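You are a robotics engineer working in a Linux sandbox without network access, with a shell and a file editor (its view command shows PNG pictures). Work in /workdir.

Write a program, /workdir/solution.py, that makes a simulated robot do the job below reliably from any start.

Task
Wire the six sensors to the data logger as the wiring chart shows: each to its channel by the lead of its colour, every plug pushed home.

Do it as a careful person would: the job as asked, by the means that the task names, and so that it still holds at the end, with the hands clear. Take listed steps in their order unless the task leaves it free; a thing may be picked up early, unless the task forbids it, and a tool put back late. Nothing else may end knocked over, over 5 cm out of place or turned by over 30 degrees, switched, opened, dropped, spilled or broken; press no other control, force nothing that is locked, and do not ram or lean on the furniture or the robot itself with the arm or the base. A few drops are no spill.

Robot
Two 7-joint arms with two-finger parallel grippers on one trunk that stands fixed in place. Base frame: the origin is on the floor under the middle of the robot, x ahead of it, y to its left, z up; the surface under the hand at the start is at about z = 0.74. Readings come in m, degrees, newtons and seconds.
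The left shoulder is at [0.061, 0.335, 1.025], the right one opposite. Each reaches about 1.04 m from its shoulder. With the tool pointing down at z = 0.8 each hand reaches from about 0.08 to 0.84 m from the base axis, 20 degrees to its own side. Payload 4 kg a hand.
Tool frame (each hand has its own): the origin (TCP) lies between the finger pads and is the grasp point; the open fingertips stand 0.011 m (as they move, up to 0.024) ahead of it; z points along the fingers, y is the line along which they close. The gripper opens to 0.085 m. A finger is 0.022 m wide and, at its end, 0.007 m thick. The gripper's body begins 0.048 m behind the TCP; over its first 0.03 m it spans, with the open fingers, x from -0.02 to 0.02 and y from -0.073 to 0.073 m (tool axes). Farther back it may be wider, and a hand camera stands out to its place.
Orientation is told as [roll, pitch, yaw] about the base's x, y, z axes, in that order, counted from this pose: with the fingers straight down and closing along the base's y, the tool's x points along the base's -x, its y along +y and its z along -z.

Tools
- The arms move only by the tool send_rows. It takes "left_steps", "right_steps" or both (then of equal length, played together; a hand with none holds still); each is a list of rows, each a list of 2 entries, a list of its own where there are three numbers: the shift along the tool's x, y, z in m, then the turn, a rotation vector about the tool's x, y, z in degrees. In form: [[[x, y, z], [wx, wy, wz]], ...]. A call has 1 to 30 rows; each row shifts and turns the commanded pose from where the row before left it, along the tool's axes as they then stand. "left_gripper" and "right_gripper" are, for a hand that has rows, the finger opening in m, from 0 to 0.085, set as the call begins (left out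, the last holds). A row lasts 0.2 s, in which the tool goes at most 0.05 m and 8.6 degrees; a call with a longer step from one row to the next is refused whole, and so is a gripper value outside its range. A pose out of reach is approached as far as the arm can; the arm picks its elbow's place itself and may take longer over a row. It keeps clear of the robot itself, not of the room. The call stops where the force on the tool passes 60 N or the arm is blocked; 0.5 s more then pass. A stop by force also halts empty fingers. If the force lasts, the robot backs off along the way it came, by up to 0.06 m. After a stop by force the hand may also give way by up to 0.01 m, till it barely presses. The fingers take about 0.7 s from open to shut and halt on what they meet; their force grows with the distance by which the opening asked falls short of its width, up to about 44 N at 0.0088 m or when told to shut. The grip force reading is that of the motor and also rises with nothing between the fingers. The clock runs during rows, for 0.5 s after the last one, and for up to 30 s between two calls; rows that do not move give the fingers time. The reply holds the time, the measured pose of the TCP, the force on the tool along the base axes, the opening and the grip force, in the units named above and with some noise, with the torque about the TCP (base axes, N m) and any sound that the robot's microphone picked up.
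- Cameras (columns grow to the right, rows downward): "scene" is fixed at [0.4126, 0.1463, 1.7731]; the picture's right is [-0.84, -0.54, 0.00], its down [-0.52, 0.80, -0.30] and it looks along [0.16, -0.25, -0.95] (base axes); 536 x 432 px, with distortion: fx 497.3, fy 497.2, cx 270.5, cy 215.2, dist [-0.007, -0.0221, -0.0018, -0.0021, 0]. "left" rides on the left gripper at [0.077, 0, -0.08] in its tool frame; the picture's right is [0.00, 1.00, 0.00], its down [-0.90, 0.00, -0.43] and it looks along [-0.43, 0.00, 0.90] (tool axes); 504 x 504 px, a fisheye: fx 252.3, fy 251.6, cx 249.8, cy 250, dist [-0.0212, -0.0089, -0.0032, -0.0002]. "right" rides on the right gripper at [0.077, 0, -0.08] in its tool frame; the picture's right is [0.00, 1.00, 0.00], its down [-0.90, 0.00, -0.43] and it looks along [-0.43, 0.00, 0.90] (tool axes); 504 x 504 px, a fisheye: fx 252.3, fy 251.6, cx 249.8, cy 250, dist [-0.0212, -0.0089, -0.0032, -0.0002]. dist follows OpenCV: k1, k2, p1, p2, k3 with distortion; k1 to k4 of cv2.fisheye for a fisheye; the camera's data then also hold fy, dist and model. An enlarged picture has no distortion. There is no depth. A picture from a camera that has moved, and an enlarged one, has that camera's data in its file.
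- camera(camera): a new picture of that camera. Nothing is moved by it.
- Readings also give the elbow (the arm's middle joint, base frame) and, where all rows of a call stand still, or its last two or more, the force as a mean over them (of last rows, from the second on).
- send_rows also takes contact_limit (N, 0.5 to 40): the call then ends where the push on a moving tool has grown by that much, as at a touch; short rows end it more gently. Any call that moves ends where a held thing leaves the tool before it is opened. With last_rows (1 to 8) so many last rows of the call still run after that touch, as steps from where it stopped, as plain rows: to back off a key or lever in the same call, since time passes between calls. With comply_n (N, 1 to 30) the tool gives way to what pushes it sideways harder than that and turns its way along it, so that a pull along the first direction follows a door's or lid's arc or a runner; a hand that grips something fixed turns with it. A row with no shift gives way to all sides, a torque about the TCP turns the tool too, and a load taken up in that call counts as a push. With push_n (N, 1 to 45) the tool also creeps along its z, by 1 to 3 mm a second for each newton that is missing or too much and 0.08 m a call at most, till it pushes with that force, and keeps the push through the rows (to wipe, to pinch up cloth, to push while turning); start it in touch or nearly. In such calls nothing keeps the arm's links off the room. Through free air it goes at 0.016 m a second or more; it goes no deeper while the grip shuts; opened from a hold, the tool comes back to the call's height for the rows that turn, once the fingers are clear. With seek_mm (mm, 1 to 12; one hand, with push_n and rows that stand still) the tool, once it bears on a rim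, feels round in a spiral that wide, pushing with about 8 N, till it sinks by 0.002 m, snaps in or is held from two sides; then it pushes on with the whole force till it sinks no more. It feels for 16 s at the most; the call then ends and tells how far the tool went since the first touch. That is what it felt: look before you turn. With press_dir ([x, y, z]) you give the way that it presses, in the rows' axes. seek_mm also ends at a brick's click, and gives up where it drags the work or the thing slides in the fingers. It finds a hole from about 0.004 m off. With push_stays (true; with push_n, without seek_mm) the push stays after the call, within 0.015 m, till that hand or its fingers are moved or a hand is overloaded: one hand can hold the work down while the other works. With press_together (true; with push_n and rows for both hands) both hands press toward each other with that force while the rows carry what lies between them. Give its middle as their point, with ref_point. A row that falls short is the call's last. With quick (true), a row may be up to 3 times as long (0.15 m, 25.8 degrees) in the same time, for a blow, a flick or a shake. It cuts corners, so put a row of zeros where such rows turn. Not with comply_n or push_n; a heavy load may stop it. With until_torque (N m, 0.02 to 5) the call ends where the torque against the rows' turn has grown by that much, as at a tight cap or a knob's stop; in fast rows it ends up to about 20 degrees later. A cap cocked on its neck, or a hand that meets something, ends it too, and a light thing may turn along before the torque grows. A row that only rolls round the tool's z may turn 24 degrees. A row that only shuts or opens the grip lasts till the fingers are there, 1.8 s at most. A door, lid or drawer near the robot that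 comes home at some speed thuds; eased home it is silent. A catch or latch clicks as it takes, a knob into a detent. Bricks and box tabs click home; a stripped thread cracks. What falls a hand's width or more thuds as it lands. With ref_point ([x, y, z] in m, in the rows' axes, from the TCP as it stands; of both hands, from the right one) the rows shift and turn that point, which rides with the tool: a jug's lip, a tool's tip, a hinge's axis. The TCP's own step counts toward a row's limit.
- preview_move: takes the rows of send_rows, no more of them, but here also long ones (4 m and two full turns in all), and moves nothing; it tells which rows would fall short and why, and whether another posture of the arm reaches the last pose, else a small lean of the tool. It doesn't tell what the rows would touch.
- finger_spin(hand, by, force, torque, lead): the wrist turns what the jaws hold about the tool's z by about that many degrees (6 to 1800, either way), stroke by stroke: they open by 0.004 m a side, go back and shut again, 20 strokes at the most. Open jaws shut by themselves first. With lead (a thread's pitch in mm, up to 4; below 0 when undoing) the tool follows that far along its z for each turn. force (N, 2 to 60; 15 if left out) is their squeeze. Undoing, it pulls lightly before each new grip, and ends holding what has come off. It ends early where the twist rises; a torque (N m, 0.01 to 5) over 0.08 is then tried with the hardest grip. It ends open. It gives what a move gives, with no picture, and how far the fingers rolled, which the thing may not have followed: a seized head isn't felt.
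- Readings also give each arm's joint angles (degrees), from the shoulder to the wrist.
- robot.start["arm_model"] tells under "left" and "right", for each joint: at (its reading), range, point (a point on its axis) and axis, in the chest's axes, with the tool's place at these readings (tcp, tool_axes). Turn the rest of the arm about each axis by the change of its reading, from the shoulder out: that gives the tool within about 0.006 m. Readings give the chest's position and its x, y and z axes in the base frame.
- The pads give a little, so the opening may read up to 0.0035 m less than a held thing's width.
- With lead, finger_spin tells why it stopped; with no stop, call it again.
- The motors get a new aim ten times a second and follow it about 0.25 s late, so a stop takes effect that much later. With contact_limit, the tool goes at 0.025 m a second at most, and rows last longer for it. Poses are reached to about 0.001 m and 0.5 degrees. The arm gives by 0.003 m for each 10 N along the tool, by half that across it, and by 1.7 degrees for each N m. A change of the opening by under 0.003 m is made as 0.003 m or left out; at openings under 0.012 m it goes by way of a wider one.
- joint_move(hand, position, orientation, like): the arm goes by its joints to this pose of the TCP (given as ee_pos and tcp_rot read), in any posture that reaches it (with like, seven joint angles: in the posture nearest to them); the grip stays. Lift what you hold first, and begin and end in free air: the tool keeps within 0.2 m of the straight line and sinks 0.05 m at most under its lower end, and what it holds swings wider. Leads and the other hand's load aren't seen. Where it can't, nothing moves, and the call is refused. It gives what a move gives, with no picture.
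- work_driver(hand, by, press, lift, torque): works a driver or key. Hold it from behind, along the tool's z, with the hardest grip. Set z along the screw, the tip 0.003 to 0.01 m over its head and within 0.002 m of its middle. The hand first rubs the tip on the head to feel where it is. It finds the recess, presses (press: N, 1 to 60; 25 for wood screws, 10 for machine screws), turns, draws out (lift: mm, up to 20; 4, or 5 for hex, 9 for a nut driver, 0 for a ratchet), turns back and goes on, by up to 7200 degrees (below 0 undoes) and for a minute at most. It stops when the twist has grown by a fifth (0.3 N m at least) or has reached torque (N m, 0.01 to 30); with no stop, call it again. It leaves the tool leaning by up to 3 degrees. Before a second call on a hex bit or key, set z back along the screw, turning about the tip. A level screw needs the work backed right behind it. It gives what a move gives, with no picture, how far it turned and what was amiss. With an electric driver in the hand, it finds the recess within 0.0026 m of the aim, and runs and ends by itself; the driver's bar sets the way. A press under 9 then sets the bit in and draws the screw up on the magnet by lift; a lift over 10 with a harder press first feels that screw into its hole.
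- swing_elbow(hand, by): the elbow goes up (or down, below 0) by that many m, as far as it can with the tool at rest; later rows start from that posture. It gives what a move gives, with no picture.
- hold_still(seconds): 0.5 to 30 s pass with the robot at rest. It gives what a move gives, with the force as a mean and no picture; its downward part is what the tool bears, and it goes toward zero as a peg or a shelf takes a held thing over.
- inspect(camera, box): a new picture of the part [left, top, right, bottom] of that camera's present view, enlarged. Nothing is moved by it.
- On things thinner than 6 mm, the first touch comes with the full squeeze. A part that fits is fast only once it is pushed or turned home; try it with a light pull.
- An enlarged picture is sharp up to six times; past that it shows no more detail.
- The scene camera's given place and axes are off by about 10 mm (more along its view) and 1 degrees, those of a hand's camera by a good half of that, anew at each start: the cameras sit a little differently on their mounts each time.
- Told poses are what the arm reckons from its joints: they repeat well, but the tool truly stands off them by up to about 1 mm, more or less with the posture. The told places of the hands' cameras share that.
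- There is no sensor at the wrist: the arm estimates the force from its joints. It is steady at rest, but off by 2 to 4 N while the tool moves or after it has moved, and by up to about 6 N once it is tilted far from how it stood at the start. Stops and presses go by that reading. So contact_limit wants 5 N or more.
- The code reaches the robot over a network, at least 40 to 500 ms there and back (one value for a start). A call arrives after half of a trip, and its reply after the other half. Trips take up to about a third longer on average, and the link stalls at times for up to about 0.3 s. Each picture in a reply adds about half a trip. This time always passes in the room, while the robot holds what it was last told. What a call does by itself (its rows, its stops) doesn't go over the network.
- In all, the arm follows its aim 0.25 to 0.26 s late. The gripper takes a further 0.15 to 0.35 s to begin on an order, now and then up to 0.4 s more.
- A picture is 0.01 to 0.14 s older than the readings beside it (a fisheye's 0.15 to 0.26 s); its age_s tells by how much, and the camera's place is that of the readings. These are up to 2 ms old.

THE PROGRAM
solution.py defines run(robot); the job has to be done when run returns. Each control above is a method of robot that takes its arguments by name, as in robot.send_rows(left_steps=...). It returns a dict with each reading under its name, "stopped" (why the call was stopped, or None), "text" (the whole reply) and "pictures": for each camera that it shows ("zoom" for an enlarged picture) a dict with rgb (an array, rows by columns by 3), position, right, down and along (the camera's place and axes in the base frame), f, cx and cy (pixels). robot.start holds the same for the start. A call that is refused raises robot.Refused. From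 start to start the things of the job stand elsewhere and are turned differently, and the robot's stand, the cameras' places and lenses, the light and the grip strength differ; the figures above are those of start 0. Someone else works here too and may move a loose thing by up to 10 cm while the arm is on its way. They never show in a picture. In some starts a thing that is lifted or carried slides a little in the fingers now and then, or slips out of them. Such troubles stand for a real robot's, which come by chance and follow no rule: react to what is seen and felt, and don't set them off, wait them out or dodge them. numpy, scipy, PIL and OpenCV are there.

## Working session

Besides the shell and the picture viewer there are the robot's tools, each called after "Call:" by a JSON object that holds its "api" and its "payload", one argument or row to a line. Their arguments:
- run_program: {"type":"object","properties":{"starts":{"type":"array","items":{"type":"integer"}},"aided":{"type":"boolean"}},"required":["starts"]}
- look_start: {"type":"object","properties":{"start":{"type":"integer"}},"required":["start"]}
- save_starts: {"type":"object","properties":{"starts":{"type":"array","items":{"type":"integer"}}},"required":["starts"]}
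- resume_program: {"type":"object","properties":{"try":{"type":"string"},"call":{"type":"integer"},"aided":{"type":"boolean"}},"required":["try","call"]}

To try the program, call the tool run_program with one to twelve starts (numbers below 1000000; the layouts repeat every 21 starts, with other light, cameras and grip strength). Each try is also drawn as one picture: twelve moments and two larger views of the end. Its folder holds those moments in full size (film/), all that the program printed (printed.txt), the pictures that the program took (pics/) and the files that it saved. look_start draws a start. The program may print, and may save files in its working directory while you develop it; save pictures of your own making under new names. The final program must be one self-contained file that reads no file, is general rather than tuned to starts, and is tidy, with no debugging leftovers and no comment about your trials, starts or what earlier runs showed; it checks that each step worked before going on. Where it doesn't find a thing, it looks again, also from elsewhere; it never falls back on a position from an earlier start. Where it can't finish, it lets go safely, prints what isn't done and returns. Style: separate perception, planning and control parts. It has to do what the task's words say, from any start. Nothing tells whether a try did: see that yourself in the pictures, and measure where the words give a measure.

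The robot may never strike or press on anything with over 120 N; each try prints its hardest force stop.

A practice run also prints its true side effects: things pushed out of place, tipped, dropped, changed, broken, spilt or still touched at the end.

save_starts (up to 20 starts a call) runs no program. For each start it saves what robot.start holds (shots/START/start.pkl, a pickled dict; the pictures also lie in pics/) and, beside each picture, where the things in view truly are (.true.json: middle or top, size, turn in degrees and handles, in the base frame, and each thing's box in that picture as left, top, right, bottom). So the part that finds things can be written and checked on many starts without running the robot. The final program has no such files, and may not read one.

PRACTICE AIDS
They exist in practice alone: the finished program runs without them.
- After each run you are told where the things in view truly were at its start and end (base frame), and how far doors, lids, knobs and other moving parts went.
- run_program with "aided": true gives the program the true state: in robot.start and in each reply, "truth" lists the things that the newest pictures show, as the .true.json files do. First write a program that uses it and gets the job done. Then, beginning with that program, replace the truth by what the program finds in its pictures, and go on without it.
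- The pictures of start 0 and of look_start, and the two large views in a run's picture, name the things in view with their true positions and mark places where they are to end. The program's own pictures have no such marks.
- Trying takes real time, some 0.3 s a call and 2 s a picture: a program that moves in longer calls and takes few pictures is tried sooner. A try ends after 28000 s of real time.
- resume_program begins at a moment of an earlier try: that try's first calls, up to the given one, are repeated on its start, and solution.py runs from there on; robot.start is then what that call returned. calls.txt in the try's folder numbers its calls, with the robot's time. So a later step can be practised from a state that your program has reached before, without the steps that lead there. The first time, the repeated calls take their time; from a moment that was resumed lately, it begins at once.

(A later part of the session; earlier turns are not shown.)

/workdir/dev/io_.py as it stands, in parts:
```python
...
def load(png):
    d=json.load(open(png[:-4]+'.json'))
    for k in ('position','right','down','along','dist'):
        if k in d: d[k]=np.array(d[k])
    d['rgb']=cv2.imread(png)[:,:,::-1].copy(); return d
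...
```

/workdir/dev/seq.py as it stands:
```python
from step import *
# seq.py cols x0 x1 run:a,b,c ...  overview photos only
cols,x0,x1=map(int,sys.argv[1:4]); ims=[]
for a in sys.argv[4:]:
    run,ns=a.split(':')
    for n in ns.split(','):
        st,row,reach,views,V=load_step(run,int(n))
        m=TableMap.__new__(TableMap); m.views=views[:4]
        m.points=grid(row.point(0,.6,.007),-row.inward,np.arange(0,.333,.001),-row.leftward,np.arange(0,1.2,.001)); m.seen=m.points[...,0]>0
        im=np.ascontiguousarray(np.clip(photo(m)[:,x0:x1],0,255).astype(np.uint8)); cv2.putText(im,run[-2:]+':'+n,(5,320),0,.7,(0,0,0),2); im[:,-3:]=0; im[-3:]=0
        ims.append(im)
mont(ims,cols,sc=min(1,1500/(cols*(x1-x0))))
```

```bash
cd /workdir && python dev/brief.py 019_start3 019_start10 019_start0 019_start15; cat dev/io_.py | head -40; cd dev && python seq.py 2 130 1070 019_start3:1,5,9,13,16,19 
```

```text
## 019_start3
1 ............ yellow (500,-101 h0 s.88)>s r b29 ok lay(486 -39 764 y18 p-4)  
2 ............ blue (590,-282 h20 s.88)>c r b2 ok IN 
3 .....B...... blue (607,-307 h-67 s.87)>s r b2 ok IN 
4 .....B...B.. orange<blue (614,-98 h-6 s.90)>c r b2 ok IN 
5 .....B.O.B.. orange<blue (608,-161 h-2 s.90)>s r b2 ok IN 
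6 .....B.O.B.O white (624,130 h-2 s.91)>c r b2 ok IN 
7 .....B.OWB.O white (617,173 h53 s.91)>s r b2 ok IN 
8 .....B.OWBWO green (639,279 h19 s.92)>c l b2 ok IN 
9 .....BGOWBWO green (597,268 h67 s.86)>s l b2 ok IN 
10 .G...BGOWBWO red (614,23 h-25 s.90)>c l b2 ok IN 
11 .G..RBGOWBWO red (639,79 h-24 s.90)>s l b2 ok IN 
12 RG..RBGOWBWO yellow (515,-31 h10 s.89)>s l b2 ok IN 
13 RGY.RBGOWBWO yellow (505,-150 h-70 s.80)>c r b64 FAIL 
14 RGY.RBGOWBWO yellow (499,-147 h-97 s.87)>c r b29 ok lay(420 -62 764 y-35 p-4)  
15 RGY.RBGOWBWO yellow (435,-84 h-90 s.90)>c l b2 ok IN 
16 RGYYRBGOWBWO -1.2 -0.0 -0.0 -1.2 -0.8 -0.2 1.0 0.4 0.6 1.0 -1.2 -1.8 real seconds 1298 
## 019_start10
1 ............ red (558,20 h24 s.91)>s l b2 ok IN 
2 R........... red (542,29 h-72 s.85)>c r b2 ok IN 
3 R...R....... yellow (567,-217 h18 s.89)>s r b2 ok lay(510 -206 765 y-15 p-12)  
4 R...R....... yellow (521,-204 h-6 s.89)>s l b2 ok IN 
5 R.Y.R....... yellow (557,-211 h-74 s.88)>c r b2 ok IN 
6 R.YYR....... blue (531,-353 h27 s.89)>c r b2 ok IN 
7 R.YYRB...... blue (560,-369 h-76 s.88)>s r b2 ok IN 
8 R.YYRB...B.. orange<blue (574,-167 h-10 s.89)>s r b2 ok GOFAIL NOT-IN lay(571 -315 765 y-30 p-12)  
9 R.YYRB...B.. orange (586,-112 h29 s.91)>c r b39 ok lay(499 -133 764 y23 p-4)  
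10 R.YYRB...B.. orange (537,-117 h23 s.92)>c r b2 ok IN 
11 R.YYRB.O.B.. orange<blue (584,-287 h-30 s.73)>s r b94 ok lay(473 -301 764 y-29 p-4)  
12 R.YYRB.O.B.. orange (564,-339 h-53 s.88)>s r b2 ok IN 
13 R.YYRB.O.B.O white<orange red yellow (614,66 h8 s.81)>c l b34 ok lay(523 -6 764 y-20 p-4)  
14 R.YYRB.O.B.O white<yellow (558,-22 h-38 s.92)>c r b2 ok IN 
15 R.YYRB.OWB.O white<red yellow (656,155 h57 s.89)>s GOFAIL l b124 FAIL 
16 R.YYRB.OWB.O white (587,56 h62 s.89)>s r b8 ok IN 
17 R.YYRB.OWBWO green (593,229 h15 s.85)>c l b2 ok lay(490 133 765 y-21 p-12)  
18 R.YYRB.OWBWO green (576,287 h14 s.86)>s l b2 ok IN 
19 RGYYRB.OWBWO green (507,112 h-70 s.86)>c r b2 ok IN 
20 RGYYRBGOWBWO -0.0 -0.4 -0.4 0.2 0.6 1.4 0.6 0.2 0.2 0.2 -2.0 -1.4 real seconds 1567 
## 019_start0
1 ............ blue (581,-402 h29 s.90)>c r b2 ok IN 
2 .....B...... blue (605,-425 h-58 s.91)>s r b2 ok IN 
3 .....B...B.. orange<blue (629,-215 h3 s.91)>s r b2 ok IN 
4 .....B...B.O orange<red (649,-139 h52 s.93)>c 5 6 
7 .....B...B.O orange<red (649,-139 h52 s.92)>c r b2 ok IN 
8 .....B.O.B.O white (534,12 h-13 s.89)>c r b2 ok IN 
9 .....B.OWB.O white (550,58 h70 s.90)>s r b2 ok IN 
10 .....B.OWBWO green (608,182 h-12 s.85)>c l b2 ok lay(589 141 766 y-15 p-12)  
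11 .....B.OWBWO green (596,139 h-15 s.85)>c r b2 ok IN 
12 .....BGOWBWO green (595,162 h67 s.86)>s l b2 ok IN 
13 .G...BGOWBWO red<blue orange (581,-66 h62 s.64)>s r b34 ok lay(470 -84 765 y7 p-4)  
14 .G...BGOWBWO red<blue orange (500,-52 h56 s.87)>s l b2 ok IN 
15 RG...BGOWBWO red (583,-110 h-66 s.92)>c 16 17 
18 RG...BGOWBWO yellow<blue orange white (625,-297 h4 s.69)>c 
19 RG...BGOWBWO yellow<blue white (626,-297 h5 s.69)>c 
20 RG...BGOWBWO yellow<white (625,-298 h6 s.69)>c 
21 RG...BGOWBWO yellow<blue orange white (625,-297 h4 s.69)>c 
22 RG...BGOWBWO red (583,-111 h-66 s.92)>c 23 24 25 
26 RG...BGOWBWO yellow<orange white (625,-297 h4 s.68)>c 
27 RG...BGOWBWO yellow<blue orange white (625,-297 h4 s.69)>c 
28 RG...BGOWBWO yellow<white (626,-297 h4 s.69)>c 
29 RG...BGOWBWO yellow<blue orange white (624,-297 h4 s.67)>c 
30 RG...BGOWBWO red (583,-110 h-66 s.92)>c 31 32 33 
34 RG...BGOWBWO yellow<orange white (626,-297 h5 s.69)>c 35 
36 RG...BGOWBWO yellow<blue white (625,-297 h4 s.69)>c 
37 RG...BGOWBWO yellow<orange white (626,-297 h5 s.69)>c 
38 RG...BGOWBWO red (583,-112 h-66 s.90)>c 39 
40 RG...BGOWBWO yellow<white (626,-297 h5 s.70)>c 
41 RG...BGOWBWO yellow<orange white (625,-297 h6 s.68)>c 
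42 RG...BGOWBWO -0.8 -0.6 -0.8 -0.8 -0.6 -0.6 -0.0 -1.2 -0.2 real seconds 1359 
## 019_start15
1 ............ red (602,-53 h-13 s.90)>s l b2 ok IN 
2 R........... red (577,-62 h-70 s.91)>c r b2 ok IN 
3 R...R....... yellow (565,-276 h-27 s.90)>s r b2 ok IN 
4 R.Y.R....... yellow (526,-259 h-79 s.89)>c r b2 ok IN 
5 R.YYR....... blue (601,-427 h-24 s.91)>c r b2 ok IN 
6 R.YYRB...... blue (565,-424 h-75 s.90)>s r b2 ok IN 
7 R.YYRB...B.. orange (561,-214 h-20 s.91)>s r b2 ok GOFAIL NOT-IN lay(560 -356 766 y-29 p-12)  
8 R.YYRB...B.. orange (585,-164 h25 s.87)>c r b2 ok IN 
9 R.YYRB.O.B.. orange<blue (564,-356 h-55 s.83)>s r b89 ok lay(457 -355 765 y-29 p-4)  
10 R.YYRB.O.B.. orange (534,-397 h-56 s.89)>s r b2 ok IN 
11 R.YYRB.O.B.O green<orange (622,135 h24 s.85)>c r b2 ok IN 
12 R.YYRBGO.B.O green<red (612,195 h40 s.85)>s l b29 ok lay(543 140 765 y43 p-4)  
13 R.YYRBGO.B.O green<orange (566,162 h42 s.82)>s l b2 ok IN 
14 RGYYRBGO.B.O white (642,81 h11 s.90)>c l b29 ok GOFAIL lay(506 123 765 y14 p-4)  
15 RGYYRBGO.B.O THUD white<green orange red yellow (630,17 h-22 s.80)>c l b109 ok lay(452 -71 765 y-20 p-4)  
16 RGYYRBGO.B.O white (559,-36 h17 s.80)>c 
17 RGYYRBGO.B.O white (647,23 h-32 s.96)>c GOFAIL GOFAIL l b74 FAIL 
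18 RGYYRBGO.B.O GOFAIL white<yellow (560,-232 h-103 s.71)>s 
19 RGYYRBGO.B.O white (643,94 h14 s.89)>c r b2 ok IN 
20 RGYYRBGOWB.O white<red (525,-28 h-138 s.84)>s 21 
22 RGYYRBGOWB.O white (525,-29 h-138 s.90)>s 
23 RGYYRBGOWB.O white<red (525,-28 h-138 s.85)>s 24 25 26 27 28 
29 RGYYRBGOWB.O 0.4 -0.2 -0.0 -0.2 0.6 0.4 1.2 0.8 -0.6 -0.0 -0.2 real seconds 1799 
import json,glob,cv2,numpy as np,pickle,sys,os
sys.path.insert(0,'/workdir/dev')
np.set_printoptions(suppress=True,precision=4,linewidth=160)
def load(png):
    d=json.load(open(png[:-4]+'.json'))
    for k in ('position','right','down','along','dist'):
        if k in d: d[k]=np.array(d[k])
    d['rgb']=cv2.imread(png)[:,:,::-1].copy(); return d
def zooms(run): return sorted(glob.glob(f'/workdir/runs/{run}/pics/*zoom.png'))
def mont(ims,cols,out='/workdir/tmp/a.png',sc=1.0,rgb=True):
    ims=[np.clip(i,0,255).astype(np.uint8) for i in ims]
    ims=[np.dstack([i]*3) if i.ndim==2 else i for i in ims]
    if sc!=1: ims=[cv2.resize(i,None,fx=sc,fy=sc,interpolation=cv2.INTER_AREA if sc<1 else cv2.INTER_CUBIC) for i in ims]
    h=max(i.shape[0] for i in ims); w=max(i.shape[1] for i in ims); rows=(len(ims)+cols-1)//cols
    M=np.zeros((rows*h,cols*w,3),np.uint8)
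    for k,i in enumerate(ims): M[k//cols*h:k//cols*h+i.shape[0],k%cols*w:k%cols*w+i.shape[1]]=i
    cv2.imwrite(out,M[:,:,::-1] if rgb else M)Traceback (most recent call last):
  File "/workdir/dev/seq.py", line 7, in <module>
    st,row,reach,views,V=load_step(run,int(n))
                         ~~~~~~~~~^^^^^^^^^^^^
  File "/workdir/dev/step.py", line 4, in load_step
    st,V=pickle.load(open(f'/workdir/runs/{run}/step{n:02d}.pkl','rb'))
                     ~~~~^^^^^^^^^^^^^^^^^^^^^^^^^^^^^^^^^^^^^^^^^^^^^
FileNotFoundError: [Errno 2] No such file or directory: '/workdir/runs/019_start3/step19.pkl'
```

```bash
cd /workdir/dev && python seq.py 2 130 1070 019_start3:1,4,8,12,13,15 019_start0:1,10,13,18
```

```text
(no output)
```

View /workdir/tmp/a.png

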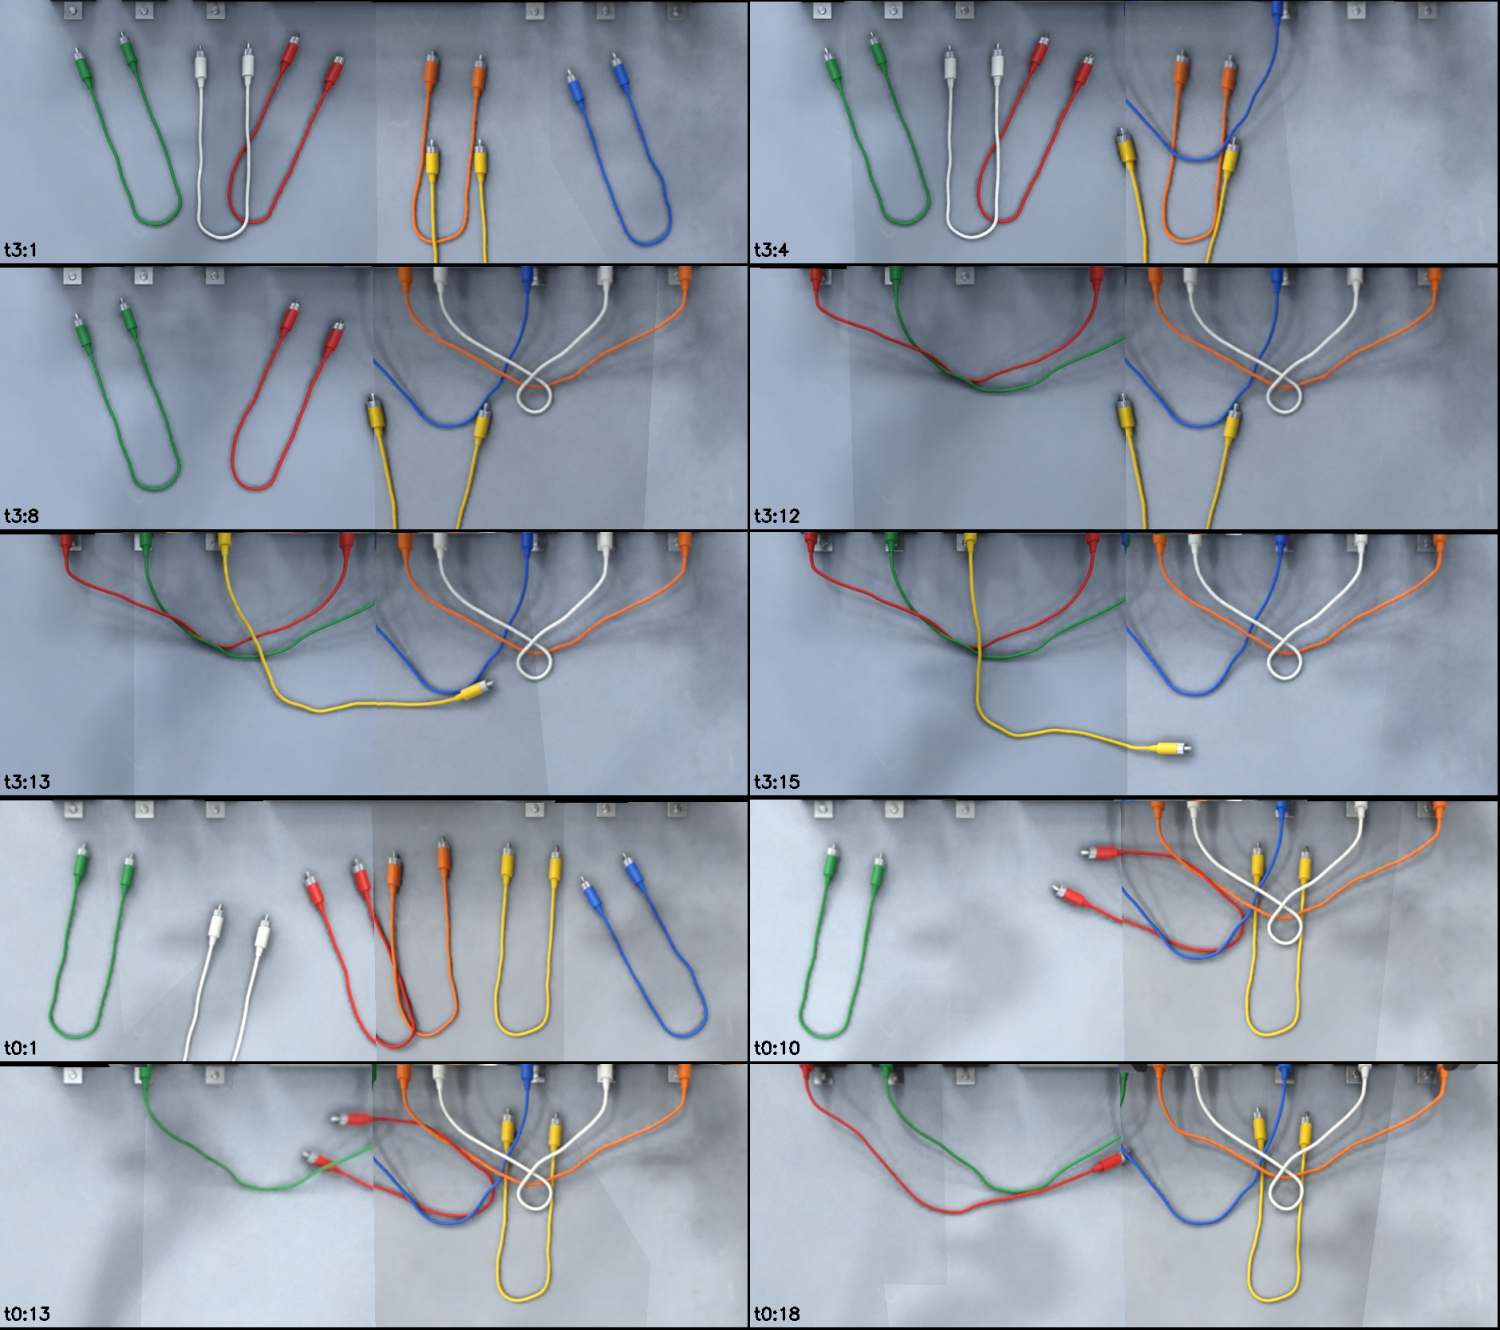

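```bash
cd /workdir && cp -r parts tmp/parts_019 && sed -n 1,75p parts/10_sockets.py && python - <<'E'
import pickle,numpy as np
s=pickle.load(open('shots/0/start.pkl','rb')); print(s['arm_model']['left']['range'], s['arm_model']['right']['range'])
E
grep -n "preview" runs/019_start15/log.txt | head -8; grep -n "GO FAILED" runs/019_start15/log.txt | cut -c1-260
```

```text
# =============================================================================
# Perception: sockets and camera calibration
# =============================================================================

@dataclass(eq=False)
class Socket:
    kind: str
    position: np.ndarray
    colour: str = ""
    filled: bool = False


@dataclass
class Row:
    """The sockets from left to right, and the common plane of their faces."""
    sockets: list
    centre: np.ndarray
    heading: float
    table_depth: float = 0.0

    @property
    def inward(self):
        return direction(self.heading)

    @property
    def leftward(self):
        return direction(self.heading + 90.0)

    @property
    def table_z(self):
        return self.centre[2] - SOCKET_HEIGHT

    def of_kind(self, kind):
        return [s for s in self.sockets if s.kind == kind]

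    def of_colour(self, colour):
        return [s for s in self.sockets if s.colour == colour]

    def seat(self, socket, along=0.0):
        """A point on the axis of a plug that is home in the socket."""
        return socket.position + (along - COLLAR_FRONT) * self.inward

    def point(self, out, left, height=0.0):
        """The point so far in front of the faces, left of the logger's middle and above the table."""
        return self.centre - out * self.inward + left * self.leftward + (height - SOCKET_HEIGHT) * UP

    def out(self, points):
        return (self.centre - points) @ self.inward

    def left(self, points):
        return (points - self.centre) @ self.leftward


def grey_of(view, sigma=0.7):
    return blur(view.rgb.astype(np.float32).mean(axis=2), sigma)


def ring_template(kind):
    """Sample offsets on a socket's face, and the brightness expected at them."""
    outer = RING_RADIUS[kind]
    levels = (0.0, 1.0, 0.0) if kind == "sensor" else (0.0, 0.3, 1.0)
    circles = [(0.001, 6, levels[0]), ((HOLE_RADIUS + outer) / 2, 12, levels[1]),
               (outer - 0.0015, 12, levels[1]), (outer + 0.002, 12, levels[2]), (outer + 0.005, 12, levels[2])]
    offsets, values = [], []
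    for radius, count, level in circles:
        for angle in np.arange(count) * 2 * np.pi / count:
            under_digit = kind == "channel" and radius > outer and np.sin(angle) > 0.7
            if not under_digit:
                offsets.append([0.0, radius * np.cos(angle), radius * np.sin(angle)])
                values.append(level)
    return np.array(offsets), unit(np.array(values) - np.mean(values))


def find_rings(view, x_range, y_range):
[[-175.0, 175.0], [-126.0, 126.0], [-175.0, 175.0], [2.0, 145.0], [-175.0, 175.0], [-117.0, 117.0], [-175.0, 175.0]] [[-175.0, 175.0], [-126.0, 126.0], [-175.0, 175.0], [2.0, 145.0], [-175.0, 175.0], [-117.0, 117.0], [-175.0, 175.0]]
104: 229   425   GO FAILED ('right', 'P([649.1 -509.0 803.4] y0 p-12)', 'P([567.5 -361.8 838.3] y-9 p-13)', [-40.3, 50.9, -61.8, 103.6, -116.1, -51.4, -58.6])
200: 394   731   GO FAILED ('left', 'P([535.1 130.7 795.0] y14 p-4)', 'P([552.2 70.6 839.7] y12 p-5)', [1.2, 55.0, -55.0, 83.4, -128.0, -64.6, -77.8])
226: 444   831   GO FAILED ('left', 'P([485.8 101.7 773.0] y-23 p-4)', 'P([546.7 73.1 774.0] y-22 p-5)', [-0.1, 60.1, -52.9, 88.7, -122.2, -55.6, -48.0])
227: 448   838   GO FAILED ('left', 'P([546.7 73.1 840.2] y-22 p-5)', 'P([551.7 74.9 838.9] y-22 p-6)', [-1.7, 54.8, -56.5, 86.0, -127.5, -61.6, -44.2])
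231: 449   839  GO FAILED ('left', 'P([605.0 170.8 1100.2] y0 p0)', 'P([583.9 81.6 879.8] y-15 p-7)', [-3.2, 53.0, -57.1, 79.5, -131.7, -64.9, -43.5]) ('right', 'P([605.8 -429.2 1100.2] y0 p0)', 'P([537.5 -441.4 1099.2] y-5 p0)', [-46.5, 46.1, -85.9, 63.3, -13
```

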